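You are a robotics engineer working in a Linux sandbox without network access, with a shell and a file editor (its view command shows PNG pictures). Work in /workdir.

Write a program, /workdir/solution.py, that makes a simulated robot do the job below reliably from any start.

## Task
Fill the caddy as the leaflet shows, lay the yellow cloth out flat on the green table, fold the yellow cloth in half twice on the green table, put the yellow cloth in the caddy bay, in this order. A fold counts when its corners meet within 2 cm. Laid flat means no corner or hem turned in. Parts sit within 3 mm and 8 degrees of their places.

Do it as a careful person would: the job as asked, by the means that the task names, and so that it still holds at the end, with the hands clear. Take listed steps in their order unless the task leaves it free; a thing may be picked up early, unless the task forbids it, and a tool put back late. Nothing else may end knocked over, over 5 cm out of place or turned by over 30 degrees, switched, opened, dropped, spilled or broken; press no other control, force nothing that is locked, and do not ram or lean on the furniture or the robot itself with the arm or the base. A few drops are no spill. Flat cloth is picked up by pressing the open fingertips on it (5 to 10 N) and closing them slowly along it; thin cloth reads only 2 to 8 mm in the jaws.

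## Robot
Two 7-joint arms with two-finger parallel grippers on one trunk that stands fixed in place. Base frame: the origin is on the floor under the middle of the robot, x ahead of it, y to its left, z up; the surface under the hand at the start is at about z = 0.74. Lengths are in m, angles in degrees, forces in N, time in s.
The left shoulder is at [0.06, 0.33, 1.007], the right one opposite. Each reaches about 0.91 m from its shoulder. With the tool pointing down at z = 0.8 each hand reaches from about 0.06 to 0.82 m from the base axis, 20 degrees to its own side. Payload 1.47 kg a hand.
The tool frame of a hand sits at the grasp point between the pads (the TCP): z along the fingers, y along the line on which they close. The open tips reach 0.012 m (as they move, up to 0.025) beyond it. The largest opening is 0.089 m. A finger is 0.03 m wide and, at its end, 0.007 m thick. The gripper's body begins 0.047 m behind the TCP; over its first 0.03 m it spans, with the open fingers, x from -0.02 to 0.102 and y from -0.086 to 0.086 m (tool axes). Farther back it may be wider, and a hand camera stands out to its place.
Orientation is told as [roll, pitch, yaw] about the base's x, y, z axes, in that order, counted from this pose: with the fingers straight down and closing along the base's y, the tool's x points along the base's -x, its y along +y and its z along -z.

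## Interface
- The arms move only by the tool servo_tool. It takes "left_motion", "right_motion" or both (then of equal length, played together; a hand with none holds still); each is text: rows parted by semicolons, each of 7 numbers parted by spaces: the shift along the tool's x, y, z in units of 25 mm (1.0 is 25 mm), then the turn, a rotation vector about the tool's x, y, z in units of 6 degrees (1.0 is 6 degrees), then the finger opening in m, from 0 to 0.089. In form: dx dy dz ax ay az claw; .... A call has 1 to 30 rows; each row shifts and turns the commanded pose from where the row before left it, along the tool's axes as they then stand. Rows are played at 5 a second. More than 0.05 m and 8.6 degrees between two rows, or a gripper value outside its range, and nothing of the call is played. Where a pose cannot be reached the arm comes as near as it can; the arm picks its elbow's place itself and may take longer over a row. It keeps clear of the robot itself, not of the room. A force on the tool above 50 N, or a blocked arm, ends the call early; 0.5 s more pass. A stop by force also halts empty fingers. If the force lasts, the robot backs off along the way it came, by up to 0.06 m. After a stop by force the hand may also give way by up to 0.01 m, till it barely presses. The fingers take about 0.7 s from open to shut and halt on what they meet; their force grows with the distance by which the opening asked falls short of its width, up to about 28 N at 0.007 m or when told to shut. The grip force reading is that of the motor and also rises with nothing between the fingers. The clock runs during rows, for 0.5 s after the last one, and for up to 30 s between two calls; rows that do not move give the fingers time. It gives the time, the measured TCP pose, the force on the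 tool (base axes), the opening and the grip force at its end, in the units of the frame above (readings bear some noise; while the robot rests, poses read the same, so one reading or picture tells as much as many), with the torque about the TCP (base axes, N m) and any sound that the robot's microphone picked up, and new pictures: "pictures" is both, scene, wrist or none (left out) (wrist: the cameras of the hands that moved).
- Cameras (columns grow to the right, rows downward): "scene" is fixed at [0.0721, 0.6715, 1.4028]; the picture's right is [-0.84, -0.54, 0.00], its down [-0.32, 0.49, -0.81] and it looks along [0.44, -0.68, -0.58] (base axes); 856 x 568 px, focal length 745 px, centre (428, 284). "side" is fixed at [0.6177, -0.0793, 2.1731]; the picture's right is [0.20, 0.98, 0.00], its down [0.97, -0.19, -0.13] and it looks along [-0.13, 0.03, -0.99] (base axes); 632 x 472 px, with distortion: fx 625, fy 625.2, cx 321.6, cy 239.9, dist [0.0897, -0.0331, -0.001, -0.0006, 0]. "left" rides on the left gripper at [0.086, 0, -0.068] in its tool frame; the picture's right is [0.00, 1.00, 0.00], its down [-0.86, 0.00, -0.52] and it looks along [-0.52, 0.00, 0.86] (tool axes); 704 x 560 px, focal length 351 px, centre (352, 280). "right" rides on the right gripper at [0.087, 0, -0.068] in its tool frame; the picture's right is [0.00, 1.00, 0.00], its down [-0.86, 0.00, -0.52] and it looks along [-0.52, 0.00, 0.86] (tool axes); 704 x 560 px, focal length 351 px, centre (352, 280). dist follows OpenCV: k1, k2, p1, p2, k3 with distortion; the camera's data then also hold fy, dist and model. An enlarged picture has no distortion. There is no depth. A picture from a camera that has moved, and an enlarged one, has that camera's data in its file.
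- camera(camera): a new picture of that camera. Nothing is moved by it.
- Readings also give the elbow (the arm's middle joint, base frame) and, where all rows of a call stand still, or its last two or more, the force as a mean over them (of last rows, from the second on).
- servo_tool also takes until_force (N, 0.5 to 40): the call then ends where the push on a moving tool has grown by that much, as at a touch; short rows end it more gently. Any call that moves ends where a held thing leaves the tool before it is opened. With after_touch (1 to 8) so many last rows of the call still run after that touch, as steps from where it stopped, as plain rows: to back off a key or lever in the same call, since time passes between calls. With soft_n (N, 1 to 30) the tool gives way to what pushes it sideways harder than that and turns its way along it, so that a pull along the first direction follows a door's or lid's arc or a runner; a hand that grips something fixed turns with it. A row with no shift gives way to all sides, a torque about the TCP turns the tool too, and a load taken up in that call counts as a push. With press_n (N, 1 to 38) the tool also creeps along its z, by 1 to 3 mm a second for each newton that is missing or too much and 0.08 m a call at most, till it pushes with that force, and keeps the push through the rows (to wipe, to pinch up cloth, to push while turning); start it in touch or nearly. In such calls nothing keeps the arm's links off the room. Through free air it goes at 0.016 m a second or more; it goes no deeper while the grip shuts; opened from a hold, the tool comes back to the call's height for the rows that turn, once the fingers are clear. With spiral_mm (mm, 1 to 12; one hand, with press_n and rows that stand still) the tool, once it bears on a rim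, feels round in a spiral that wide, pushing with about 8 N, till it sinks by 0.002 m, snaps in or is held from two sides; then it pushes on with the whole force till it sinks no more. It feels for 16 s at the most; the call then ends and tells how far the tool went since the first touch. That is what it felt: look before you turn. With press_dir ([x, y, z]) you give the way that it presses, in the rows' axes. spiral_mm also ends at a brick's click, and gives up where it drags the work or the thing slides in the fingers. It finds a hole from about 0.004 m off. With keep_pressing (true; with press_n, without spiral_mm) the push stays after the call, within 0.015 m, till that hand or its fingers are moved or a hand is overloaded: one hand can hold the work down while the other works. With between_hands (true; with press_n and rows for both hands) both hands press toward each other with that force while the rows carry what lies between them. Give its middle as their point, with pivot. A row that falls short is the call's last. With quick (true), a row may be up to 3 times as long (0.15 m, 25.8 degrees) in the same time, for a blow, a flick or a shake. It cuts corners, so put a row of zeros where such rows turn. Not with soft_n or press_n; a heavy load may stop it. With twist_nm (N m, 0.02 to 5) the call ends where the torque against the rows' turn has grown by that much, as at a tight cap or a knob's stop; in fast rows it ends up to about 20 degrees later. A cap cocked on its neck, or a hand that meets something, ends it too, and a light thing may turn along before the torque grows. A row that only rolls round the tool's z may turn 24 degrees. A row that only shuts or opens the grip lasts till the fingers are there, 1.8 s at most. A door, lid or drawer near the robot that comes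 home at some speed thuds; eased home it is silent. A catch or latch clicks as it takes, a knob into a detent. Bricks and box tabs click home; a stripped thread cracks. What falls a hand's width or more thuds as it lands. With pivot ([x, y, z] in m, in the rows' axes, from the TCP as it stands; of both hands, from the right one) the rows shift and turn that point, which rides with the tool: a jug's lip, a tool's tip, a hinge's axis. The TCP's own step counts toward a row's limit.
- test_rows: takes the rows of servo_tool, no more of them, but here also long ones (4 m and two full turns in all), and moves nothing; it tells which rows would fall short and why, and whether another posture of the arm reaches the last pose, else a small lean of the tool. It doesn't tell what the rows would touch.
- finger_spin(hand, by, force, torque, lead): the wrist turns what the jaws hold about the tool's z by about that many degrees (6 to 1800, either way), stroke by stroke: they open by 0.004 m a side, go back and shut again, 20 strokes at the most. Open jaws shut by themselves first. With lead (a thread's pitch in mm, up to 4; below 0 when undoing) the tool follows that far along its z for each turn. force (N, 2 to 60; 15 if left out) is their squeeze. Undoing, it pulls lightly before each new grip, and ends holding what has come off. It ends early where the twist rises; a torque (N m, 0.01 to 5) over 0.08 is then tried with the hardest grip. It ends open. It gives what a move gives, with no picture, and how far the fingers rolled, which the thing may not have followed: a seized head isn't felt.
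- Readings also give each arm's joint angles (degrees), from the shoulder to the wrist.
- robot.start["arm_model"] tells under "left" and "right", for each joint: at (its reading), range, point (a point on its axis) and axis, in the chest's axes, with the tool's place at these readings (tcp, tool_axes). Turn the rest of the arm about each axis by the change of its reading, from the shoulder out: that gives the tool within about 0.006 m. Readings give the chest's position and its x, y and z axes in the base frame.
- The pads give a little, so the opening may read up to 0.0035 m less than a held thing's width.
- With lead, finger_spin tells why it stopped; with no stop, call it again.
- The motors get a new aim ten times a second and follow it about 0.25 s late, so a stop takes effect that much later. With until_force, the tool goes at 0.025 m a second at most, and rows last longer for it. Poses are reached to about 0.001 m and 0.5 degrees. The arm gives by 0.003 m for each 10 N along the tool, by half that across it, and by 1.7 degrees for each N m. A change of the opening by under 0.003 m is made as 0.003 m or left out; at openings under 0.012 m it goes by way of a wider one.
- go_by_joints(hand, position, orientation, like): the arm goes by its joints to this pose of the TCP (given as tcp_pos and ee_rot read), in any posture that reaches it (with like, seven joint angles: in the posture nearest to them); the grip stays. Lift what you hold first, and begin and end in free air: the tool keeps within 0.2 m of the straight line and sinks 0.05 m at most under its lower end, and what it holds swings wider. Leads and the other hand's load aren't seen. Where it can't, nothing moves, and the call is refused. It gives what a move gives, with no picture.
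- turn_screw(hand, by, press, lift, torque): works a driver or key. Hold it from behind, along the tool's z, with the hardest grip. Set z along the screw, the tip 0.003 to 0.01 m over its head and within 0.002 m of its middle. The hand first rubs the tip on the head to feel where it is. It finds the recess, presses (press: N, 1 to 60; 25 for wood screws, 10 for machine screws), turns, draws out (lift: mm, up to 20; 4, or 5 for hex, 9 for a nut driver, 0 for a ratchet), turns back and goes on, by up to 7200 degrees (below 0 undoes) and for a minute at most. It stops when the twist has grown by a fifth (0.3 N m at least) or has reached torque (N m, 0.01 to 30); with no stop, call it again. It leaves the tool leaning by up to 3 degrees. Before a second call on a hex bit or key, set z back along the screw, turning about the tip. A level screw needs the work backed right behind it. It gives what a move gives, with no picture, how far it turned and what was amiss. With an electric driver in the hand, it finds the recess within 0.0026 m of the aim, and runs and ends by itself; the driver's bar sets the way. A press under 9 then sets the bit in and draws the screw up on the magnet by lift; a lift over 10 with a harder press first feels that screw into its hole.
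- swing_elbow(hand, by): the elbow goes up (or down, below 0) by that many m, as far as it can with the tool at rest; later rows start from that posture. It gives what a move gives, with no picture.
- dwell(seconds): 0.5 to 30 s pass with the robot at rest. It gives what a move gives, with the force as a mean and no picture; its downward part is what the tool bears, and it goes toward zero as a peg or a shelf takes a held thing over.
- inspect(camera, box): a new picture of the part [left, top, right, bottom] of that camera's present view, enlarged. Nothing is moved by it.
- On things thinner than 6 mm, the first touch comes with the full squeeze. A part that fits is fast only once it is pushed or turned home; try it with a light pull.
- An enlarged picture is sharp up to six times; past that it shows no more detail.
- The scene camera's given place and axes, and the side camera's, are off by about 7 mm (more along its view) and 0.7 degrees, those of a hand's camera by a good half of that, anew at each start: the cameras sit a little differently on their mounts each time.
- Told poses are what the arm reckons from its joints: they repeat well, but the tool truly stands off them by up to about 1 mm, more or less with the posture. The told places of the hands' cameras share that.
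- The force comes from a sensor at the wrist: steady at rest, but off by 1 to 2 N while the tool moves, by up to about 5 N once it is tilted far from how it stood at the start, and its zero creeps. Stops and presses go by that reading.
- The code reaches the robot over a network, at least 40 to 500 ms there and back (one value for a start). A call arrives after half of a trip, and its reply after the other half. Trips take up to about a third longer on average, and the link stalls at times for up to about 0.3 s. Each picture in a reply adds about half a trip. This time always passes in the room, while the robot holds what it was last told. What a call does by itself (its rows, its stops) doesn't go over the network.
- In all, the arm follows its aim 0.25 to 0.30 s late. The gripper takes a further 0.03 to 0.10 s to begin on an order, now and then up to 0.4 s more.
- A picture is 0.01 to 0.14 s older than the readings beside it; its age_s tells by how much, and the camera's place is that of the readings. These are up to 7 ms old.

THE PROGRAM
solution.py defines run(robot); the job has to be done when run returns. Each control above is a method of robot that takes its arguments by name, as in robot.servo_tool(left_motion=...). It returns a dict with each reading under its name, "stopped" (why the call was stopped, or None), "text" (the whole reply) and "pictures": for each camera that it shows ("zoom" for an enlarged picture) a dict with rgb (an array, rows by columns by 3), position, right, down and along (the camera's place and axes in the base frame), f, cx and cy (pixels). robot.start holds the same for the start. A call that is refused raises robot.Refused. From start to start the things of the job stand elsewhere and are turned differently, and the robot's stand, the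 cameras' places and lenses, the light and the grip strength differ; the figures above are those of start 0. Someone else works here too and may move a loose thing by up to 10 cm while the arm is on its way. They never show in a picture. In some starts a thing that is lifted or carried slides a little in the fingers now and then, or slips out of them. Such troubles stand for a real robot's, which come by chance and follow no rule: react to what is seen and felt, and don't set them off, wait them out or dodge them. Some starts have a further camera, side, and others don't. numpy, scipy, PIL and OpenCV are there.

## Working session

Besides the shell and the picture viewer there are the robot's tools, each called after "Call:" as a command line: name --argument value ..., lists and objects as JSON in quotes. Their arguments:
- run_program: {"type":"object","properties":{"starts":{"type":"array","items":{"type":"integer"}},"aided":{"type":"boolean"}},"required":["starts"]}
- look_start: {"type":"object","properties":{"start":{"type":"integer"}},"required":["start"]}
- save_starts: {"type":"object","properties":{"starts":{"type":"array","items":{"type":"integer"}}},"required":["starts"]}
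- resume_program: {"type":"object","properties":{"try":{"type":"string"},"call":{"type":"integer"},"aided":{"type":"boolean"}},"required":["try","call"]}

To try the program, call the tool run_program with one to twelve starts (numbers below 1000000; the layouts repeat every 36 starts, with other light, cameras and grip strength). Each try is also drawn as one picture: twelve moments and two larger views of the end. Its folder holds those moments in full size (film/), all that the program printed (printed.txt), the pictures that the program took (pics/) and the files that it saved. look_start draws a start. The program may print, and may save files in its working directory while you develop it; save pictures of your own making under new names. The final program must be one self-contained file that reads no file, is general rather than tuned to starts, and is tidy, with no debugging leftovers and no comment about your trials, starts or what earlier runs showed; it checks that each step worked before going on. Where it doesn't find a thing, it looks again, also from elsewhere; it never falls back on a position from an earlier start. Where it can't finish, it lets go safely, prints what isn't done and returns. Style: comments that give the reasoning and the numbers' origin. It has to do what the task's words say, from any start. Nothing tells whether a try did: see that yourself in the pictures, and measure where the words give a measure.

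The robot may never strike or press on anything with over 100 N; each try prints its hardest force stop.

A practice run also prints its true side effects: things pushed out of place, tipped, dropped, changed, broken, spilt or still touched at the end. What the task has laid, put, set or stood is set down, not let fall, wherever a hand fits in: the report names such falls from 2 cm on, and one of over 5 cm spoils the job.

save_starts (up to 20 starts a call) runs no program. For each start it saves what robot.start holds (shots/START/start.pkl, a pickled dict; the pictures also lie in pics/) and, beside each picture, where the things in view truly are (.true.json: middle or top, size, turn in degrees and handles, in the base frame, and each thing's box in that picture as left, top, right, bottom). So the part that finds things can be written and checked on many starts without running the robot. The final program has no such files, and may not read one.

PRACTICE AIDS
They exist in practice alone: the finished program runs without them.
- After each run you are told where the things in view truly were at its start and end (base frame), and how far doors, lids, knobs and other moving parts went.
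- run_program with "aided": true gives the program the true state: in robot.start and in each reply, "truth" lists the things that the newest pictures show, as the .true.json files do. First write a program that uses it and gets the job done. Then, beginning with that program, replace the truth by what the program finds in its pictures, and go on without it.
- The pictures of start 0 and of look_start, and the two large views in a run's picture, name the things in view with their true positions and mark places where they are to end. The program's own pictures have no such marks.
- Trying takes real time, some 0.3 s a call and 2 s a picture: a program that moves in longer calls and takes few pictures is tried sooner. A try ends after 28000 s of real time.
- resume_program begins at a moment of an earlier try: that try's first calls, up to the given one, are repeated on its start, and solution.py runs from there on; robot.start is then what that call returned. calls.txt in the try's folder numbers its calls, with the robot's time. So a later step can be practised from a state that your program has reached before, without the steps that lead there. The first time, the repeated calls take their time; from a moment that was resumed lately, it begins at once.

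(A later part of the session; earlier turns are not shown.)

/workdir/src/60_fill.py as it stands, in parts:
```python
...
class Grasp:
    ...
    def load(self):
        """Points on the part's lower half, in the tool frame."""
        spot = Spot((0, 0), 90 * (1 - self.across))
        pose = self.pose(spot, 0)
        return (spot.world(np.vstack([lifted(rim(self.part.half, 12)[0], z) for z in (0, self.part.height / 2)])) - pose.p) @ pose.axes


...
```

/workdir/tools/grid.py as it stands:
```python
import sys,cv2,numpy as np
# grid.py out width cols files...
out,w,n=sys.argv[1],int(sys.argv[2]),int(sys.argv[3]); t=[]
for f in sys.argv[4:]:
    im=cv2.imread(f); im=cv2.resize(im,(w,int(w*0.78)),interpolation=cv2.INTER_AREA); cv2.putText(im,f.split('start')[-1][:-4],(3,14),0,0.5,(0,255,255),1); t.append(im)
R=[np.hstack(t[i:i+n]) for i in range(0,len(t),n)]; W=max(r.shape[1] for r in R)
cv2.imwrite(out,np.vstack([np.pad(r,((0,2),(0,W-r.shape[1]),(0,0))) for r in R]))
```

```bash
cd /workdir && cat src/50_bench.py src/70_cloth.py src/20_see.py
```

```text
# ---------------------------------------------------------------- what stands where, and ways round it

CAMERA = np.array([0.086, 0.0, -0.068])     # a hand camera's place in the tool frame


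def tip_reach(opening):
    """The fingers swing on links: the tips lie 0.012 m beyond the TCP when wide open."""
    return TIP - 0.013 * (max(opening - 0.012, 0) / 0.077) ** 2


def hand_points(opening):
    """Points on the hand's outside, in the tool frame, measured in enlarged pictures of it."""
    fingers = [(x, side * (opening / 2 + out), tip_reach(opening) - back) for side in (-1, 1) for x in (-0.015, 0, 0.015)
               for out, back in ((0, 0), (0.007, 0), (0.014, 0.008), (0.014, 0.025), (0.017, 0.044), (0.033, 0.054), (0.047, 0.068))]
    body = [(x, y, z) for x, z in ((-0.02, -0.045), (0.03, -0.045), (-0.033, -0.1), (0.036, -0.1))
            for y in np.linspace(-0.052, 0.052, 7)]
    fittings = [(x, y, z) for y in (-0.02, 0, 0.02) for x, z in
                ((-0.058, -0.08), (-0.04, -0.08), (0.055, -0.085), (0.072, -0.06), (0.09, -0.047), (0.11, -0.06), (0.11, -0.09))]
    return np.vstack([fingers, body, fittings] + [lifted(rim((0.06,), 8)[0], z) for z in (-0.17, -0.26)])


class Bench:
    """What has been seen on the table, and the moves that keep clear of it."""

    def __init__(self, rig):
        self.rig = rig
        self.caddy = self.leaflet = self.front = self.right_end = None
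        self.spots = {}         # parts that stand on the table
        self.trust = {}         # how well each was seen there
        self.mirages = []       # places at which a close look did not show the part after all
        self.stowed = set()     # parts that sit in the caddy

    def seat(self, name):
        return Spot(self.caddy.hole(name), self.caddy.angle, self.caddy.top - PARTS[name].depth)

    def gaps(self, points, without=None):
        """How far each point is from the things that stand on the table and from the wall
        (a little less than that near their edges)."""
        def solid(spot, half, top):
            d = np.abs(turned(points[:, :2] - spot.xy, -spot.angle))
            return np.maximum(np.hypot(*d.T) - half[0] if len(half) == 1 else (d - half).max(1), points[:, 2] - top)

        spots = {**self.spots, **{name: self.seat(name) for name in self.stowed}}
        gaps = [solid(s, PARTS[n].half, s.z + PARTS[n].height) for n, s in spots.items() if n != without]
        # The caddy's top is known to a millimetre, so the fingertips may come nearer to it.
        gaps.append(np.maximum(solid(self.caddy, CADDY_HALF, self.caddy.top - 0.008), self.caddy.in_bay(points)))
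        if self.leaflet:
            back, side = turned(points[:, :2] - self.leaflet.xy, -self.leaflet.angle).T
            up = points[:, 2] - TABLE
            gaps.append(np.max([up * SHEET_UP[0] - back * SHEET_UP[2], np.abs(side) - SHEET_HALF, -back,
                                up - SHEET_LENGTH * SHEET_UP[2], back - SHEET_DEPTH], 0) - 0.005)
        if self.right_end:
            gaps.append(points[:, 1] - (self.right_end - 0.085))    # the wall stands 0.09 m past the table's end
        return np.min(gaps, 0)

    def clearance(self, points, without=None):
        """The least gap of a hand's points, the arms' own feet (0.075 m in radius) included."""
        feet = min(np.hypot(*(points[:, :2] - shoulder[:2]).T).min() for shoulder in SHOULDER.values()) - 0.075
        return min(self.gaps(points, without).min(), feet)

    def arm_clearance(self, hand, joints):
        """The housings stand up to 0.11 m round the elbow, 0.09 m round the forearm and 0.06 m round the wrist."""
        elbow, wrist = self.rig.arms[hand].forward(joints)[2][3:5]
        return (self.gaps(np.array([elbow, (elbow + wrist) / 2, wrist])) - (0.11, 0.09, 0.06)).min()

    def posture(self, hand, pose):
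        """Joint angles for this pose at which the arm's links are free, or None."""
        joints = self.rig.arms[hand].solve(pose)
        return joints if joints is not None and self.arm_clearance(hand, joints) > 0.005 else None

    def way(self, hand, goal, points, without=None):
        """Poses with their joint angles: up, across at the lowest level that clears everything
        (if need be by way of the free space near the shoulder), to above the goal."""
        arm, start = self.rig.arms[hand], self.rig.commanded(hand)
        # A way that starts nearer to something than the margin need only not get nearer still.
        best = (min(0.004, self.clearance(start.world(points[points[:, 2] < -0.04]), without) - 0.001), None)

        def raised(pose, level):
            """The pose with its lowest point up at the level, or as near to it as the arm reaches."""
            for lift in np.arange(max(0, level - pose.world(points)[:, 2].min()), -0.01, -0.01):
                higher = pose.at(pose.p[2] + max(lift, 0))
                joints = self.posture(hand, higher)
                if joints is not None:
                    return higher, joints
            return pose, self.rig.joints(hand) if pose is start else None

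        def room(a, b):
            along = a + np.linspace(0, 1, 3 + int(np.abs(b - a).max() / 4))[1:, None] * (b - a)
            swept = np.vstack([tcp + points @ tool.T for tcp, tool, _, _ in map(arm.forward, along)])
            return min(self.clearance(swept, without), swept[:, 2].min() - TABLE, self.arm_clearance(hand, (a + b) / 2) + 0.01)

        # A part whose place is not sure might stand anywhere.
        lowest = max([0.05] + [PARTS[n].height + 0.02 for n in set(PARTS) - self.stowed if self.trust.get(n, 0) < SURE])
        middle = start.mix(goal, 0.5)
        hub = SHOULDER[hand][:2] + 0.42 * towards(azimuth(hand, middle.p))
        for stops in ([], [Pose(hub, TABLE, middle.yaw)], [Pose(hub, TABLE, p.yaw, p.lean) for p in (start, goal)]):
            for level in np.arange(TABLE + lowest, TABLE + 0.3, 0.02):
                corners = [raised(pose, level) for pose in (start, *stops, goal)]
                if all(joints is not None for _, joints in corners):
                    gap = min(room(a[1], b[1]) for a, b in zip(corners, corners[1:]))
                    if gap >= 0.015:
                        return corners
                    best = max(best, (gap, corners), key=lambda b: b[0])
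        return best[1]

    def travel(self, hand, goal, opening=None, load=None, without=None):
        """Takes the hand, with the points of its load, to the goal."""
        rig = self.rig
        # The fingers narrow on the way up, and widen only on the way down.
        narrower = opening is not None and opening < rig.width(hand) - 0.003
        points = hand_points(opening if narrower else rig.width(hand))
        corners = self.way(hand, goal, points if load is None else np.vstack([points, load]), without)
        if corners is None:
            raise Trouble("there is no free way")
        if narrower or corners[0][0].p[2] > rig.commanded(hand).p[2] + 0.002:
            rig.check(rig.go({hand: corners[0][0]}, grip=opening if narrower else None))
        for pose, joints in corners[1:]:
            rig.check(rig.swing(hand, pose, joints))
        if corners[-1][0].p[2] > goal.p[2] + 0.001 or (opening is not None and opening != rig.asked[hand]):
            rig.check(rig.go({hand: goal}, grip=opening, settle=1))
        if not rig.is_at(hand, goal, 0.006):
            raise Trouble("the hand fell short")

    def viewpoint(self, hand, target, distance, yaw, pixel):
        """The least leaning pose, near this yaw, that shows the target at about this pixel
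        (the fingers hide the rows past 330), or None."""
        cos, sin = towards(31.2)        # the camera looks in by this angle; its focal length is 351 px
        aside, down = (pixel[0] - 352) / 351, (pixel[1] - 280) / 351
        spot = CAMERA + distance * unit([-sin - down * cos, aside, cos - down * sin])
        for turn in (0, 25, -25, 50, -50, 90, -90):
            for angle in range(0, 51, 5):
                pose = Pose((0, 0), 0, yaw + turn, angle * towards(azimuth(hand, target)))
                pose = pose.shifted(target - pose.world(spot))
                if (stretch_of(hand, pose) < ARM - 0.02 and self.clearance(pose.world(hand_points(WIDE))) > 0.02
                        and self.posture(hand, pose) is not None):
                    return pose
        return None

    def look_at(self, hand, target, distance, yaw, pixel=(352, 170), opening=WIDE):
        pose = self.viewpoint(hand, np.asarray(target, float), distance, yaw, pixel)
        if pose is None:
            raise Trouble("there is no place to look from")
        self.travel(hand, pose, opening)
        return self.rig.look(hand)


# ---------------------------------------------------------------- seeing the cloth

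SIDE = 0.295        # the flat cloth is a square of this side


def cross(a, b):
    return a[..., 0] * b[..., 1] - a[..., 1] * b[..., 0]


def left_of(direction):
    return np.array([-direction[1], direction[0]])


def line_through(points):
    """The middle of the points, their direction from first to last, and how far they stray."""
    middle = points.mean(0)
    direction = np.linalg.svd(points - middle, full_matrices=False)[2][0]
    direction = direction * np.sign(direction @ (points[-1] - points[0]))
    return middle, direction, np.abs(cross(direction, points - middle)).max()


def meeting(a, b):
    return a[0] + a[1] * cross(b[0] - a[0], b[1]) / (cross(a[1], b[1]) or 1e-9)


class Vertex:
    """A bend of the outline. A true corner that lies flat is sharp and square and has straight
    legs; 'clean' tells from 0 to 1 how much this one looks so."""

    def __init__(self, outline, index):
        self.index, self.xy = index, outline.points[index]
        before, after = (line_through(outline.stretch(index + a, index + b)) for a, b in ((-45, -7), (7, 45)))
        self.angle = 180 - wrap(heading(after[1]) - heading(before[1]))
        self.inward = unit(left_of(before[1]) + left_of(after[1]))
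        self.legs = [(-before[1], left_of(before[1])), (after[1], left_of(after[1]))]   # along each, and inward from it
        tip = meeting(before, after)
        blunt = np.linalg.norm(outline.points - tip, axis=1).min()
        self.clean = np.exp(-((self.angle - 90) / 16) ** 2 - (blunt / 0.007) ** 2 - (max(before[2], after[2]) / 0.003) ** 2)
        if self.clean > 0.4:
            self.xy = tip


class Outline:
    """The cloth as seen from above: points 1 mm apart that run round it anticlockwise."""

    def __init__(self, view, bench, z=TABLE + 0.002):
        corner = np.array([bench.front - 0.1, bench.caddy.xy[1] - 0.3])
        plan = view.from_above(cv2.GaussianBlur(view.masks["cloth"].astype(np.float32), (0, 0), 0.8), corner, (0.8, 1.1), z)
        mask = cv2.morphologyEx((plan > 0.5).astype(np.uint8), cv2.MORPH_OPEN, np.ones((3, 3)))
        contour = max(cv2.findContours(mask, cv2.RETR_EXTERNAL, cv2.CHAIN_APPROX_NONE)[0], key=cv2.contourArea, default=None)
        self.area = 0 if contour is None else cv2.contourArea(contour) * 1e-6
        # Even in a tight crumple it covers 0.015 square metres.
        if self.area < 0.003:
            raise Trouble("the cloth was not seen")
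        points = gaussian_filter1d(corner + 0.001 * contour[:, 0, ::-1], 1.0, axis=0, mode="wrap")
        points = points[::int(np.sign(cross(points, np.roll(points, -1, 0)).sum()))]
        way = np.concatenate([[0], np.cumsum(np.linalg.norm(np.diff(points, axis=0), axis=1))])
        self.points = np.column_stack([np.interp(np.arange(0, way[-1], 0.001), way, p) for p in points.T])
        self.middle = (self.points.min(0) + self.points.max(0)) / 2
        # The open fingers hide the picture's lower corners, and the gripper's body its foot.
        column, row = view.pixel(lifted(self.points, z)).T
        aside = np.abs(column - 352)
        self.whole = bool(np.all((aside < 348) & (row > 4) & (row < np.where(aside > 115, 335, 480))))
        ring = np.float32(self.points)[:, None]
        bends = sorted(np.linalg.norm(self.points - p, axis=1).argmin() for p in cv2.approxPolyDP(ring, 0.005, True)[:, 0])
        self.vertices = [v for v in (Vertex(self, i) for i in bends) if v.angle < 155]
        self.view, self.z = view, z

    def stretch(self, first, last):
        """The points from one index on to another."""
        return self.points[(first + np.arange((last - first) % len(self.points) + 1)) % len(self.points)]

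    def depth(self, xy):
        """How far inside the outline a place lies."""
        return cv2.pointPolygonTest(np.float32(self.points)[:, None], (float(xy[0]), float(xy[1])), True)

    def quad(self):
        """The corners at which its four sides would meet, and how far the outline strays from those sides."""
        box = cv2.boxPoints(cv2.minAreaRect(np.float32(self.points)))
        ends = sorted(np.linalg.norm(self.points - p, axis=1).argmin() for p in box)
        sides = [self.stretch(a, b) for a, b in zip(ends, np.roll(ends, -1))]
        if min(map(len, sides)) < 40:
            return box, np.inf
        lines = [line_through(side[15:-15]) for side in sides]
        corners = np.array([meeting(lines[i - 1], lines[i]) for i in range(4)])
        blunt = [np.linalg.norm(self.points - corner, axis=1).min() for corner in corners]
        return corners, max(blunt + [line[2] for line in lines])

    def is_flat(self):
        """A corner or hem that is turned in takes at least 15 mm, as the cloth bends no tighter."""
        corners, stray = self.quad()
        sides = np.linalg.norm(corners - np.roll(corners, 1, 0), axis=1)
        return self.whole and stray < 0.011 and sides.min() > SIDE - 0.015 and self.area > 0.95 * SIDE ** 2

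    def agrees_with(self, view, near):
        """Whether another picture shows the rim near this place where it was, within 8 mm."""
        inward = np.roll(self.points, -4, 0) - np.roll(self.points, 4, 0)
        inward = left_of(inward.T).T
        close = np.linalg.norm(self.points - near, axis=1) < 0.1
        seen = [view.pixel(lifted(self.points + side * inward, self.z))[close] for side in (1, -1)]
        free = np.maximum(seen[0][:, 1], seen[1][:, 1]) < 310
        inside, outside = (sample(view.masks["cloth"], pixels[free]) for pixels in seen)
        known = np.isfinite(inside + outside)
        return known.sum() < 15 or np.mean((inside - outside)[known]) > 0.4


def look_at_cloth(bench, near=None, distance=0.48, z=TABLE + 0.002, hand="left"):
    """The cloth's outline, from high enough above it that all of it shows."""
    outline = None
    home = np.array([bench.front + 0.18, bench.caddy.xy[1] + 0.35])
    target = home if near is None else near
    for distance, elsewhere in ((distance, (0, 0)), (0.52, (0.2, 0)), (0.56, (0, 0.25)), (0.56, (0, -0.3)), (0.5, (0, 0))):
        try:
            outline = Outline(bench.look_at(hand, lifted(target, TABLE), distance, mid_yaw(hand, SHOULDER[hand] + (1, 0, 0)), (352, 185)), bench, z)
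            if outline.whole:
                break
            target = outline.middle
        except Trouble:
            target = home + elsewhere
    if outline is None:
        raise Trouble("the cloth was not found")
    return outline


# ---------------------------------------------------------------- colours

# Measured on the things' tops in white-balanced pictures. A highlight makes a colour paler but
# keeps its hue, which stayed within 3 degrees (5 on the lace pack) in every light.
# For each: the hue, the hues allowed to each side, and the least and the most saturation.
COLOURS = {
    "red jar": (2, 8, 0.2, 1), "brown jar": (20, 6, 0.12, 0.7), "suede pack": (30, 6, 0.45, 1),
    "dauber": (37, 7, 0.2, 0.6), "table": (115, 45, 0.06, 0.25), "cleaner bottle": (166, 14, 0.27, 1),
    "spray can": (222, 14, 0.25, 1), "lace pack": (265, 22, 0.15, 1), "cloth": (52, 15, 0.42, 1),
}
TABLE_TINT = np.array([1.0, 1.06, 0.85]) / 2.91     # the green table's share of red, green and blue
WHITE = np.float32([1.08, 1.0, 0.92])               # paper and highlights, once the table has that tint


def balanced(rgb, blur=0.8):
    """The picture with its colour cast taken out and the table's brightness set to 340
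    (summed over red, green and blue); the green table serves as the grey card."""
    image = cv2.GaussianBlur(rgb.astype(np.float32), (0, 0), blur)
    flat = image[::4, ::4].reshape(-1, 3)
    flat = flat[flat[:, 1] > 45]
    share = flat / flat.sum(1, keepdims=True)
    tint, level = TABLE_TINT, 340.0
    for radius in (0.06, 0.04, 0.02):
        near = (np.linalg.norm(share - tint, axis=1) < radius) & (share[:, 1] > share[:, [0, 2]].mean(1) + 0.02)
        if near.sum() > 100:
            tint, level = np.median(share[near], 0), np.median(flat[near].sum(1))
    return image * (TABLE_TINT / tint * 340.0 / level).astype(np.float32)


def colour_masks(image):
    """For each known colour, the pixels that have it."""
    red, green, blue = np.moveaxis(image / WHITE, -1, 0)
    x, y = 2 * red - green - blue, 3 ** 0.5 * (green - blue)
    hue, light = np.degrees(np.arctan2(y, x)), (red + green + blue) / 340
    saturation = np.hypot(x, y) / 2 / (np.maximum(red, np.maximum(green, blue)) + 5)
    masks = {name: (np.abs(wrap(hue - h)) < span) & (saturation > least) & (saturation < most)
             for name, (h, span, least, most) in COLOURS.items()}
    # The black lid mirrors the lamp (then it is grey) or the table (then it is a dark green).
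    grey = (~masks["table"] | (saturation < 0.08) | (light < 0.45)) & (saturation < 0.2)
    masks.update({"black jar": grey & (light < 0.85), "paper": grey & (light > 0.6)})
    return masks


def sample(mask, pixels):
    """The mask at these pixels; NaN outside the picture."""
    column, row = np.moveaxis(np.rint(pixels).astype(int), -1, 0)
    inside = (row >= 0) & (row < mask.shape[0]) & (column >= 0) & (column < mask.shape[1])
    return np.where(inside, mask[row * inside, column * inside], np.nan)
```

```bash
cd /workdir && cat src/60_fill.py exp3.py; cat tools/fake.py tools/resume.py src/layouts.py; sed -n 1,60p src/30_caddy.py
```

```text
# ---------------------------------------------------------------- getting to know the table

def empty_holes(bench):
    return [name for name in HOLES if name not in bench.stowed]


def block_middle(bench):
    return lifted(bench.caddy.world(((NEAR_ROW + FAR_ROW) / 2 - 0.01, 0)), CADDY_TOP)


def search_caddy(bench):
    """Finds the caddy roughly: in what the cameras show now, else from above with the right hand."""
    rig = bench.rig
    for y in (None, -0.15, -0.4, 0.05):
        if y is not None:
            rig.go({"right": [rig.pose("right").at(1.08), Pose((0.36, y), 1.1, azimuth("right", (0.36, y)) - 60)]})
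        views = [View(rig.robot.camera(camera="scene")["pictures"]["scene"]), rig.look("left"), rig.look("right")]
        # True matches score 0.6 to 0.97 and false ones up to 0.65.
        score, caddy = max((find_caddy(view) for view in views), key=lambda match: match[0])
        if score > 0.72:
            bench.caddy = caddy
            return views
    raise Trouble("the caddy was not found")


def spot_caddy(bench, view):
    """The caddy as one picture shows it, near its known place or elsewhere, and the fit's support."""
    guesses = [bench.caddy, find_caddy(view)[1]] + ([find_caddy(view, False)[1]] if bench.stowed else [])
    fits = [fit_caddy([view], guess, empty_holes(bench), (0.009, 0.006, 0.003, 0.0015)) for guess in guesses]
    return max(fits, key=lambda fit: fit[2])[::2]


def calibrate(bench, hand):
    """The hand cameras sit some millimetres off, and the holes leave one millimetre of play.
    Views of the caddy from two places far apart and from other sides and heights tell the
    camera's error and the caddy's place apart."""
    rig = bench.rig
    side = np.sign(rig.pose(hand).yaw - mid_yaw(hand, rig.pose(hand).p)) or 1
    for _ in range(3):
        middle, views = mid_yaw(hand, block_middle(bench)), []
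        for turn, distance, column in ((130, 0.32, 200), (130, 0.32, 500), (40, 0.2, 352), (-50, 0.26, 352)):
            try:
                views.append(bench.look_at(hand, block_middle(bench), distance, middle + side * turn, (column, 180)))
            except Trouble:
                continue
        if len(views) >= 3:
            apparent = [spot_caddy(bench, view)[0] for view in views]
            caddy, mount, support = fit_caddy(views, apparent[-1], HOLES, (0.003, 0.004, 0.0015), mount=rig.mount[hand], apparent=apparent)
            log('CAL',hand,caddy.xy,caddy.angle,caddy.top,mount,support)
            # A good view brings about 135 agreeing points.
            if support > 100 * len(views):
                bench.caddy, rig.mount[hand] = caddy, mount
                return views
        side = -side
    raise Trouble("the caddy's edges were not seen well")


def note_parts(bench, view, wanted=None):
    """Takes the places of the parts that this picture shows better than they are known, or
    surely; gives how well it shows each."""
    def allowed(xy):
        leaflet = turned(xy - bench.leaflet.xy, -bench.leaflet.angle) if bench.leaflet else (-1, 0)
        return (np.any(np.abs(bench.caddy.local(xy)) > CADDY_HALF) and bench.front < xy[0] < bench.front + 0.68
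                and bench.right_end < xy[1] < bench.caddy.xy[1] + 0.3 and (leaflet[0] < 0 or abs(leaflet[1]) > SHEET_HALF)
                and not any(n == name and np.linalg.norm(xy - place) < 0.02 for n, place in bench.mirages))

    shares = {}
    for name in set(PARTS) - bench.stowed:
        known = bench.spots.get(name)
        found = sightings(view, name, allowed) + ([refit(view, name, known)] if known else [])
        shares[name], spot = max(found, key=lambda f: f[0], default=(0, None))
        log('   see',name,'%.2f'%shares[name],spot and err(name,spot)) if name==wanted else 0
        if shares[name] > LIKELY:
            # What is printed on the leaflet or lies on the floor shifts from one view to the next.
            trust = shares[name] + 0.2 * bool(known and np.linalg.norm(spot.xy - known.xy) < 0.006)
            if trust > min(bench.trust.get(name, 0), SURE):
                if known and np.linalg.norm(spot.xy-known.xy)>0.008: log('   MOVED',name,spot.xy-known.xy,err(name,spot),trust)
                bench.spots[name], bench.trust[name] = spot, trust
    return shares


def survey_parts(bench, names):
    """Looks over the table right of the caddy, from one place after another, till these parts are seen."""
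    middle = (bench.right_end + bench.caddy.xy[1] - CADDY_HALF[1]) / 2
    for ahead, aside, distance in ((0.3, 0, 0.38), (0.14, 0, 0.34), (0.42, -0.05, 0.3), (0.3, 0.12, 0.3), (0.15, -0.1, 0.3),
                                   (0.25, 0.3, 0.36), (0.15, 0.5, 0.36)):
        if all(bench.trust.get(name, 0) > (SURE if aside < 0.2 else LIKELY) for name in names):
            break
        target = (bench.front + ahead, middle + aside, TABLE)
        yaw = np.clip(bench.rig.pose("right").yaw, *(mid_yaw("right", target) + np.array([-150, 150])))
        try:
            note_parts(bench, bench.look_at("right", target, distance, yaw))
        except Trouble:
            continue


def park(bench, hand):
    """Takes a hand out of the other's way, to its own side of the caddy."""
    side = 1 if hand == "left" else -1
    xy = (0.42, side * max(0.3, side * bench.caddy.xy[1] + (0.42 if hand == "left" else 0.12)))
    pose = Pose(xy, 1.06, mid_yaw(hand, xy) - side * 90)
    if not bench.rig.is_at(hand, pose, 0.01):
        bench.travel(hand, pose)


def get_bearings(bench):
    """Finds the caddy, the leaflet and the table's edges, and sets both hand cameras right."""
    rig = bench.rig
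    views = search_caddy(bench)[1:]
    bench.leaflet = find_leaflet(views, bench.caddy)
    park(bench, "left")
    views = calibrate(bench, "right")
    bench.leaflet = find_leaflet(views, bench.caddy) or bench.leaflet
    for ahead in (-0.1, 0.0, -0.16):
        view = bench.look_at("right", lifted(bench.caddy.world((ahead, -0.3)), TABLE), 0.36, rig.pose("right").yaw)
        edges = table_edges(view, bench.caddy)
        if edges:
            bench.front, bench.right_end = edges
            log('EDGES',np.array(edges)-bench.caddy.xy,bench.leaflet and (bench.leaflet.xy,bench.leaflet.angle))
            note_parts(bench, view)
            return
    raise Trouble("the table's edges were not seen")


def track_caddy(bench, view):
    """Follows small shifts of the caddy, as when a part rubs on a rim; False if this picture
    does not show it near its place."""
    caddy, _, support = fit_caddy([view], bench.caddy, empty_holes(bench), (0.005, 0.002), doubt=0.002)
    log('   CADDY',1000*(caddy.xy-SPY.truth['wooden caddy']['centre'][:2]),'held',1000*(bench.caddy.xy-SPY.truth['wooden caddy']['centre'][:2]),'%.1f %.1f'%(caddy.angle,SPY.truth['wooden caddy']['yaw']+90),support)
    if support > 5:
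        bench.caddy = caddy
    return support > 5


def find_caddy_again(bench, hand):
    """Looks at the caddy from high above, for it may have been moved."""
    for turn in (0, 70, -70):
        target = lifted(bench.caddy.xy, CADDY_TOP)
        view = bench.look_at(hand, target, 0.36, np.clip(bench.rig.pose(hand).yaw + turn, *(mid_yaw(hand, target) + np.array([-150, 150]))))
        caddy, support = spot_caddy(bench, view)
        log('AGAIN',support,caddy.xy-SPY.truth['wooden caddy']['centre'][:2])
        if support > 8:
            bench.caddy = caddy
            return
    raise Trouble("the caddy was not found again")


# ---------------------------------------------------------------- filling the caddy

class Grasp:
    """How a part is held: across which of its widths, the bite, the slant of the tool about the
    line of the jaws (it lengthens the reach and keeps the pads upright), and the yaws at which
    it is taken and put in."""

    def __init__(self, part, across, bite, slant):
        self.part, self.across, self.bite, self.slant = part, across, bite, slant
        self.width = part.widths[across]
        self.opening = self.width + 0.012
        self.take_yaw = self.put_yaw = None

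    def pose(self, spot, yaw):
        pose = Pose((0, 0), 0, yaw, -self.slant * towards(yaw))
        # The part's axis passes 12 mm behind the tips; the pad's lowest corner makes the bite.
        cos, sin = towards(abs(self.slant))
        height = spot.z + self.part.height - self.bite + 0.012 * cos + 0.015 * sin
        return pose.shifted(lifted(spot.xy, height) - pose.world((0, 0, tip_reach(self.width) - 0.012)))

    def holds(self, rig):
        return rig.asked["right"] == 0 and abs(rig.width("right") - self.width) < 0.005

    def load(self):
        """Points on the part's lower half, in the tool frame."""
        spot = Spot((0, 0), 90 * (1 - self.across))
        pose = self.pose(spot, 0)
        return (spot.world(np.vstack([lifted(rim(self.part.half, 12)[0], z) for z in (0, self.part.height / 2)])) - pose.p) @ pose.axes


def plan_grasp(bench, name, shunned):
    """The grasp with the most room, both on the table and in the caddy, or None."""
    part, best = PARTS[name], (-np.inf, None)

    def best_yaw(grasp, spot, near, avoid, enough, lift):
        scored, points = [], hand_points(grasp.opening)
        for yaw in yaw_choices("right", spot.xy, spot.angle + 90 * (1 - grasp.across), 180 if part.box else 10):
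            pose = grasp.pose(spot, yaw)
            if stretch_of("right", pose.shifted((0, 0, lift))) < ARM - 0.01:
                gap = min(bench.clearance(pose.world(points), name), enough)
                limit = max(0, abs(yaw - mid_yaw("right", spot.xy)) - 150)
                failed = sum(abs(yaw - y) < 25 for y in avoid)
                # In metres of room: 100 degrees of turning cost 1 mm, as do 5 near the joint's end.
                scored.append((gap - 1e-5 * abs(yaw - near) - 2e-4 * limit - 0.01 * (gap < 0.002) - 0.004 * failed, yaw, pose))
        for score, yaw, pose in sorted(scored, key=lambda s: -s[0]):
            low, high = (bench.posture("right", p) for p in (pose, pose.shifted((0, 0, lift))))
            # The wrist must not pass through its straight position on the way down.
            if low is not None and high is not None and low[5] * high[5] > 60:
                return score, yaw
        return -np.inf, None

    for slant, across, (rank, bite) in product((0, 10, -10, 20, -20, 30, -30, 40, -40), range(len(part.widths)), enumerate(part.bites)):
        cost = 1e-4 * abs(slant) + 0.001 * across + 0.002 * rank
        if 0.015 - cost > best[0]:
            grasp = Grasp(part, across, bite, slant)
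            taking, grasp.take_yaw = best_yaw(grasp, bench.spots[name], bench.rig.pose("right").yaw, shunned, 0.01, 0.09)
            if grasp.take_yaw is not None:
                putting, grasp.put_yaw = best_yaw(grasp, bench.seat(name), grasp.take_yaw, shunned, 0.005, 0.06)
                if taking + putting - cost > best[0]:
                    best = (taking + putting - cost, grasp)
    return best[1]


def locate_part(bench, name, shunned):
    """Finds a part and looks at it from straight above, where an error in height does not turn
    into one in place."""
    for _ in range(5):
        if name not in bench.spots:
            survey_parts(bench, [name])
        if name not in bench.spots:
            bench.mirages.clear()
            raise Trouble("it was not found")
        thought, grasp = bench.spots[name], plan_grasp(bench, name, shunned)
        yaw = grasp.take_yaw if grasp else mid_yaw("right", thought.xy)
        view = bench.look_at("right", lifted(thought.xy, TABLE + PARTS[name].height), 0.17, yaw, (352, 110), grasp.opening if grasp else WIDE)
        bench.trust[name] = 0
        share = note_parts(bench, view, name)[name]
        if share > LIKELY and np.linalg.norm(bench.spots[name].xy - thought.xy) > 0.015:
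            continue
        if share > SURE:
            return
        bench.trust[name] = 0
        bench.mirages.append((name, bench.spots.pop(name).xy))
    raise Trouble("it was not seen well")


def grip_part(bench, name, grasp):
    rig, spot = bench.rig, bench.spots[name]
    pose = grasp.pose(spot, grasp.take_yaw)
    bench.travel("right", pose.shifted((0, 0, grasp.bite + 0.02)), grasp.opening)
    # A last look from just above it, since things may be moved while the arm is on its way.
    share, seen = refit(rig.look("right"), name, spot)
    log('   hover',name,'%.2f'%share,err(name,seen))
    if share < LIKELY or np.linalg.norm(seen.xy - spot.xy) > 0.004:
        raise Trouble("it is not where it was")
    if rig.go({"right": pose}, speed=0.025, until_force=4) or not rig.is_at("right", pose):
        raise Trouble("the fingers did not get down beside it")
    rig.fingers(["right"], [0.0])
    if not grasp.holds(rig):
        raise Trouble("the grip has the wrong width")
    # The first centimetres are taken gently, as they show whether the grip bears it.
    rig.check(rig.go({"right": pose.shifted((0, 0, 0.03))}, speed=0.05))


def insert_part(bench, name, grasp):
    """Carries the held part to its hole and lowers it in."""
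    rig, depth = bench.rig, grasp.part.depth
    angle = bench.caddy.angle
    bench.travel("right", grasp.pose(bench.seat(name), grasp.put_yaw).shifted((0, 0, depth + 0.025)), load=grasp.load(), without=name)
    view=rig.look("right"); log('   INHAND',name,inhand(name,grasp,bench),rig.width('right'))
    if not track_caddy(bench, view):
        return False
    if not grasp.holds(rig):
        raise Trouble("it slipped out of the fingers")
    seated = grasp.pose(bench.seat(name), grasp.put_yaw + bench.caddy.angle - angle)
    rig.go({"right": [seated.shifted((0, 0, depth + 0.015)), seated.shifted((0, 0, -0.002))]}, speed=0.025, until_force=4)
    # On the rim a rounded foot sinks in by up to 3 mm; in the hole, a part that has slid down in
    # the fingers stops the hand up to 7 mm early.
    on_rim = lambda: rig.pose("right").p[2] - seated.p[2] > depth - 0.008
    log('   PUT',name,'short',rig.pose("right").p[2] - seated.p[2])
    if on_rim():
        down = rig.pose("right").axes.T @ (0, 0, -1)
        rig.play({"right": [[0] * 7] * 3}, press_n=6, spiral_mm=4, press_dir=[float(v) for v in down])
        rig.look('right'); log('   SPIRAL',name,rig.pose('right').p-seated.p,inhand(name,grasp,bench))
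    if on_rim():
        rig.go({"right": rig.pose("right").shifted((0, 0, 0.025))}, speed=0.05)
        raise Trouble("it did not go into its hole")
    return True


def let_go(bench, grasp):
    rig = bench.rig
    rig.fingers(["right"], [grasp.width + 0.008] * 2)
    rig.go({"right": rig.commanded("right").shifted((0, 0, grasp.bite + 0.03))}, speed=0.12)


def set_back(bench, name, grasp):
    """Stands a held part where it was taken from or, failing that, on what is below it."""
    rig = bench.rig
    try:
        bench.travel("right", grasp.pose(bench.spots[name], grasp.take_yaw).shifted((0, 0, 0.025)), load=grasp.load(), without=name)
    except Trouble:
        pass
    rig.go({"right": rig.pose("right").at(grasp.pose(bench.spots[name], 0).p[2] - 0.002)}, speed=0.025, until_force=3)


def stow_part(bench, name):
    """Brings one part into its hole, in up to five attempts; gives what went wrong last, or None."""
    rig, shunned = bench.rig, []
    for _ in range(5):
        grasp = None
        try:
            locate_part(bench, name, shunned)
            grasp = plan_grasp(bench, name, shunned)
            if grasp is None:
                raise Trouble("it is out of reach")
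            log('PLAN',name,grasp.across,grasp.bite,grasp.slant,grasp.take_yaw,grasp.put_yaw)
            grip_part(bench, name, grasp)
            if not insert_part(bench, name, grasp):
                set_back(bench, name, grasp)
                let_go(bench, grasp)
                find_caddy_again(bench, "right")
                continue
            let_go(bench, grasp)
            bench.stowed.add(name)
            del bench.spots[name]
            share,seen=refit(rig.look('right'),name,bench.seat(name)); log('DONE',name,'%.2f'%share,1000*(seen.xy-bench.seat(name).xy),err(name,bench.seat(name)),SPY.truth[TN[name]]['foot_top_z'],SPY.truth[TN[name]]['tilt'])
            return None
        except Trouble as trouble:
            problem = trouble
            log('TROUBLE',name,str(trouble),SPY.truth.get(TN[name])); print(name,trouble)
            if grasp:
                shunned.append(grasp.take_yaw)
                if grasp.holds(rig):
                    set_back(bench, name, grasp)
                let_go(bench, grasp)
    return problem


def fill_caddy(bench):
    survey_parts(bench, PARTS)
    log('SURVEY',{n:round(float(t),2) for n,t in bench.trust.items()})
    for step in STEPS:
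        for name in step:
            stow_part(bench, name)

def run(robot):
    global SPY,VAR
    SPY=robot=Spy(robot); rig=Rig(robot); VAR=layout(); bench=Bench(rig)
    try:
        get_bearings(bench); caddy=bench.caddy
        park(bench,'right'); calibrate(bench,'left'); bench.caddy=caddy; park(bench,'left')
        fill_caddy(bench)
        find_caddy_again(bench,'right')
    except Trouble as t: print('TROUBLE',t)
# kinematic stand-in for planning checks
exec(open('/workdir/tools/seg.py').read())
def err(*a): pass
def log(*a): pass
class R:
    class Refused(Exception): pass
    def __init__(s,st): s.start=st
class FakeRig(Rig):
    def __init__(s,st):
        s.W={h:WIDE for h in SHOULDER}; Rig.__init__(s,R(st)); s.P={h:Rig.pose(s,h) for h in SHOULDER}; s.n=0; s.W={h:WIDE for h in SHOULDER}
    def pose(s,h): return s.P[h]
    def width(s,h): return s.W[h]
    def commanded(s,h): return s.P[h]
    def swing(s,h,p,j): s.P[h]=p; s.now[h+'_joint angles']=j; s.n+=1
    def go(s,ways,grip=None,**k):
        for h,w in ways.items():
            s.P[h]=w[-1] if isinstance(w,list) else w
            if grip is not None: s.W[h]=s.asked[h]=grip
    def look(s,h): return None
def bench_of(s):
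    T=truth(s); C=np.array(T['wooden caddy']['centre'][:2]); b=Bench(FakeRig(start(s))); b.caddy=Caddy(C,0); b.front=C[0]-0.208; b.right_end=C[1]-0.508
    b.leaflet=find_leaflet([load(f'/workdir/shots/{s}/pics/000_{c}.png') for c in('right','scene')],b.caddy)
    for n in PARTS: t=T[TN[n]]; b.spots[n]=Spot(t['centre'],t['yaw']-90)
    return b
# resume.py run -> src snippet with what a resumed try needs
import sys,re,pickle,numpy as np
exec(open('/workdir/tools/fake.py').read())
run=sys.argv[1]; s=int(run.split('start')[1])%36; st=start(s); b=bench_of(s); T=open(f'/workdir/runs/{run}/log.txt').read()
m={h:[float(x) for x in g.split()] for h,g in re.findall(r'CAL (\w+) \[[^]]*\] \S+ \S+ \[([^]]*)\]',T)}
import json
print('RES=',json.loads(json.dumps(dict(arm=st['arm_model'],chest=st['chest position'],mount=m,caddy=list(b.caddy.xy),leaf=[*b.leaflet.xy,b.leaflet.angle]),default=lambda a:np.array(a).tolist())))
print('''
def resumed(robot):
    robot.start=dict(robot.start); robot.start.setdefault('arm_model',RES['arm']); robot.start.setdefault('chest position',RES['chest'])
    rig=Rig(robot); b=Bench(rig); b.caddy=Caddy(RES['caddy'],0); b.leaflet=Spot(RES['leaf'][:2],RES['leaf'][2]); b.front=b.caddy.xy[0]-0.208; b.right_end=b.caddy.xy[1]-0.508
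    b.stowed=set(PARTS); robot.truth.setdefault('wooden caddy',{'centre':RES['caddy']})
    for h,m in RES['mount'].items(): rig.mount[h]=np.array(m)
    return b
''')
LAYOUTS=[[0.624, -0.269], [0.573, -0.269], [0.367, -0.265], [0.785, -0.209], [0.709, -0.33], [0.695, -0.332], [0.418, -0.271], [0.753, -0.417], [0.507, -0.466], [0.748, -0.237], [0.67, -0.421], [0.655, -0.211], [0.804, -0.425], [0.675, -0.354], [0.661, -0.271], [0.695, -0.181], [0.62, -0.311], [0.503, -0.243], [0.702, -0.314], [0.434, -0.427], [0.56, -0.352], [0.358, -0.338], [0.585, -0.49], [0.834, -0.165], [0.789, -0.265], [0.727, -0.51], [0.693, -0.201], [0.569, -0.316], [0.617, -0.188], [0.779, -0.397], [0.619, -0.278], [0.489, -0.364], [0.839, -0.334], [0.526, -0.316], [0.675, -0.253], [0.671, -0.326]]

def layout():
    c=np.array(SPY.truth['black cream jar']['centre'][:2]); return int(np.argmin(np.linalg.norm(np.array(LAYOUTS)-c,axis=1)))


# ---------------------------------------------------------------- the caddy

# Measured in rectified pictures, in the caddy's own frame (origin in the middle of its
# outline, x towards the block with the holes): two rows of four holes on a 61.5 mm grid.
CADDY_HALF = np.array([0.1545, 0.123])
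CADDY_TOP = TABLE + 0.036
BLOCK_FROM = 0.0315
BAY_MIDDLE, BAY_HALF, BAY_FLOOR = np.array([-0.058, 0.0]), np.array([0.09, 0.116]), TABLE + 0.006
NEAR_ROW, FAR_ROW = 0.06225, 0.12375
COLUMNS = 0.0615 * np.array([1.5, 0.5, -0.5, -1.5])
# The leaflet's view from above. A hole is (middle, half size); one half size is a radius.
HOLES = {
    "cleaner bottle": ((FAR_ROW, COLUMNS[0]), (0.018,)),
    "spray can": ((FAR_ROW, COLUMNS[1]), (0.020,)),
    "suede pack": ((FAR_ROW, COLUMNS[2]), (0.014, 0.020)),
    "lace pack": ((FAR_ROW, COLUMNS[3]), (0.012, 0.023)),
    "black jar": ((NEAR_ROW, COLUMNS[0]), (0.0215,)),
    "brown jar": ((NEAR_ROW, COLUMNS[1]), (0.0215,)),
    "red jar": ((NEAR_ROW, COLUMNS[2]), (0.0215,)),
    "dauber": ((NEAR_ROW, COLUMNS[3]), (0.0155,)),
}


def turned(points, angle):
    c, s = towards(angle)
    return np.asarray(points, float) @ np.array([[c, s], [-s, c]])


def lifted(points, z):
    points = np.asarray(points, float)
    return np.concatenate([points, np.broadcast_to(z, points.shape[:-1])[..., None]], -1)


def rim(half, count=32):
    """Points round a circle or a rectangle, and their outward normals."""
    if len(half) == 1:
        normals = towards(np.arange(count) * 360 / count).T
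        return normals * half[0], normals
    t = np.linspace(-0.75, 0.75, count // 4)
    sides = [np.array(n, float) for n in ((1, 0), (0, 1), (-1, 0), (0, -1))]
    points = np.vstack([(n + np.outer(t, n[::-1])) * half for n in sides])
    return points, np.repeat(sides, len(t), 0)


class Caddy:
    def __init__(self, xy, angle, top=CADDY_TOP):
        self.xy, self.angle, self.top = np.array(xy, float), float(angle), float(top)

    def world(self, points):
        return self.xy + turned(points, self.angle)

    def local(self, points):
        return turned(np.asarray(points)[..., :2] - self.xy, -self.angle)

    def hole(self, name):
        return self.world(HOLES[name][0])

    def in_bay(self, points):
```

```bash
cd /workdir && ls runs/038_start14 && grep -v '^  #' runs/038_start14/log.txt | cut -c1-220; cat runs/038_start14/printed.txt
```

```text
calls.txt
d01_fold.jpg
d02_slid.jpg
d03_over.jpg
d04_dip.jpg
d05_under.jpg
d06_shut.jpg
d07_arch.jpg
d08_laid.jpg
d09_open.jpg
d10_fold.jpg
d11_slid.jpg
d12_over.jpg
d13_dip.jpg
d14_under.jpg
d15_shut.jpg
d16_hang.jpg
d17_laid.jpg
d18_open.jpg
d19_bay.jpg
film
film.png
log.txt
pics
printed.txt
solution.py
STATE F1 0.0431 0.0021 True [0.2958 0.148  0.2931 0.1449] 3d [0.0036 0.0065] 2d [0.0036 0.0041] [[0.539, 0.481, 0.746], [0.54, 0.477, 0.741], [0.539, 0.181, 0.742], [0.542, 0.183, 0.742]]
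  SLID [0.447  0.5204 0.7573] ((np.float64(0.4455), 0.52), np.float64(89.44228270633806))
  C slid [[0.299, 0.595, 0.74], [0.304, 0.596, 0.736], [0.598, 0.593, 0.742], [0.595, 0.595, 0.742]]
OVER [[0.3015 0.594 ]
 [0.3094 0.4473]
 [0.596  0.4474]
 [0.596  0.5942]] 0.3220
  C dip [[0.299, 0.595, 0.74], [0.304, 0.596, 0.736], [0.598, 0.593, 0.742], [0.595, 0.595, 0.742]]
  C under [[0.302, 0.587, 0.747], [0.303, 0.589, 0.742], [0.598, 0.593, 0.742], [0.595, 0.595, 0.742]]
  C shut [[0.303, 0.591, 0.758], [0.304, 0.59, 0.751], [0.598, 0.593, 0.742], [0.595, 0.595, 0.742]]
  C arch [[0.451, 0.595, 0.86], [0.434, 0.593, 0.852], [0.598, 0.593, 0.742], [0.595, 0.595, 0.742]]
  C laid [[0.6, 0.59, 0.762], [0.59, 0.59, 0.76], [0.6, 0.593, 0.741], [0.599, 0.595, 0.742]]
  C open [[0.603, 0.594, 0.742], [0.593, 0.596, 0.748], [0.6, 0.593, 0.741], [0.599, 0.595, 0.741]]
STATE F2 0.0219 0.0034 True [0.1455 0.1491 0.1478 0.1504] 3d [0.0118] 2d [0.0102] [[0.603, 0.594, 0.742], [0.593, 0.596, 0.748], [0.6, 0.593, 0.741], [0.599, 0.595, 0.741]]
  SLID [0.3725 0.5209 0.7593] ((np.float64(0.37175), 0.52), np.float64(89.67384793742877))
  C slid [[0.302, 0.597, 0.737], [0.298, 0.587, 0.744], [0.305, 0.595, 0.733], [0.303, 0.593, 0.733]]
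  C dip [[0.302, 0.597, 0.737], [0.298, 0.587, 0.744], [0.305, 0.595, 0.733], [0.303, 0.593, 0.733]]
  C under [[0.306, 0.593, 0.763], [0.309, 0.585, 0.776], [0.307, 0.592, 0.759], [0.306, 0.59, 0.76]]
  C shut [[0.302, 0.592, 0.763], [0.313, 0.587, 0.783], [0.304, 0.591, 0.761], [0.302, 0.588, 0.762]]
  C hang [[0.53, -0.111, 0.97], [0.523, -0.115, 0.975], [0.53, -0.099, 0.945], [0.522, -0.104, 0.965]]
  C laid [[0.525, 0.042, 0.8], [0.518, 0.037, 0.804], [0.53, 0.054, 0.773], [0.519, 0.053, 0.79]]
  C open [[0.539, 0.073, 0.757], [0.534, 0.072, 0.766], [0.531, 0.075, 0.747], [0.534, 0.075, 0.749]]
STATE BAY 0.0200 0.0108 True [0.1527 0.1585 0.1477 0.1154] 3d [0.0195] 2d [0.0045] [[0.54, 0.075, 0.757], [0.535, 0.074, 0.766], [0.533, 0.078, 0.747], [0.535, 0.078, 0.749]]
F1 4/6 (4) L17 w2.8 laid 22(10) open 12(10) F2 12 (10) L26 15(11) w14.0 shut 24(12) hang 35(17) laid 37(21) open 19(8) BAY 20 (4) 
```

```bash
cd /workdir && cd runs/038_start14 && python3 ../../tools/grid.py /tmp/g.png 500 3 d11_slid.jpg d13_dip.jpg d14_under.jpg d15_shut.jpg d16_hang.jpg d17_laid.jpg d18_open.jpg d19_bay.jpg d10_fold.jpg; cat ../../start0/pics/000_scene.true.json | python3 -c "
import json,sys
for t in json.load(sys.stdin): print(t if 'cloth' in t['name'] or 'caddy' in t['name'] else t['name'])" | cut -c1-900
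```

```text
cat: ../../start0/pics/000_scene.true.json: No such file or directory
Traceback (most recent call last):
  File "<string>", line 3, in <module>
    for t in json.load(sys.stdin): print(t if 'cloth' in t['name'] or 'caddy' in t['name'] else t['name'])
             ~~~~~~~~~^^^^^^^^^^^
json.decoder.JSONDecodeError: Expecting value: line 1 column 1 (char 0)
```

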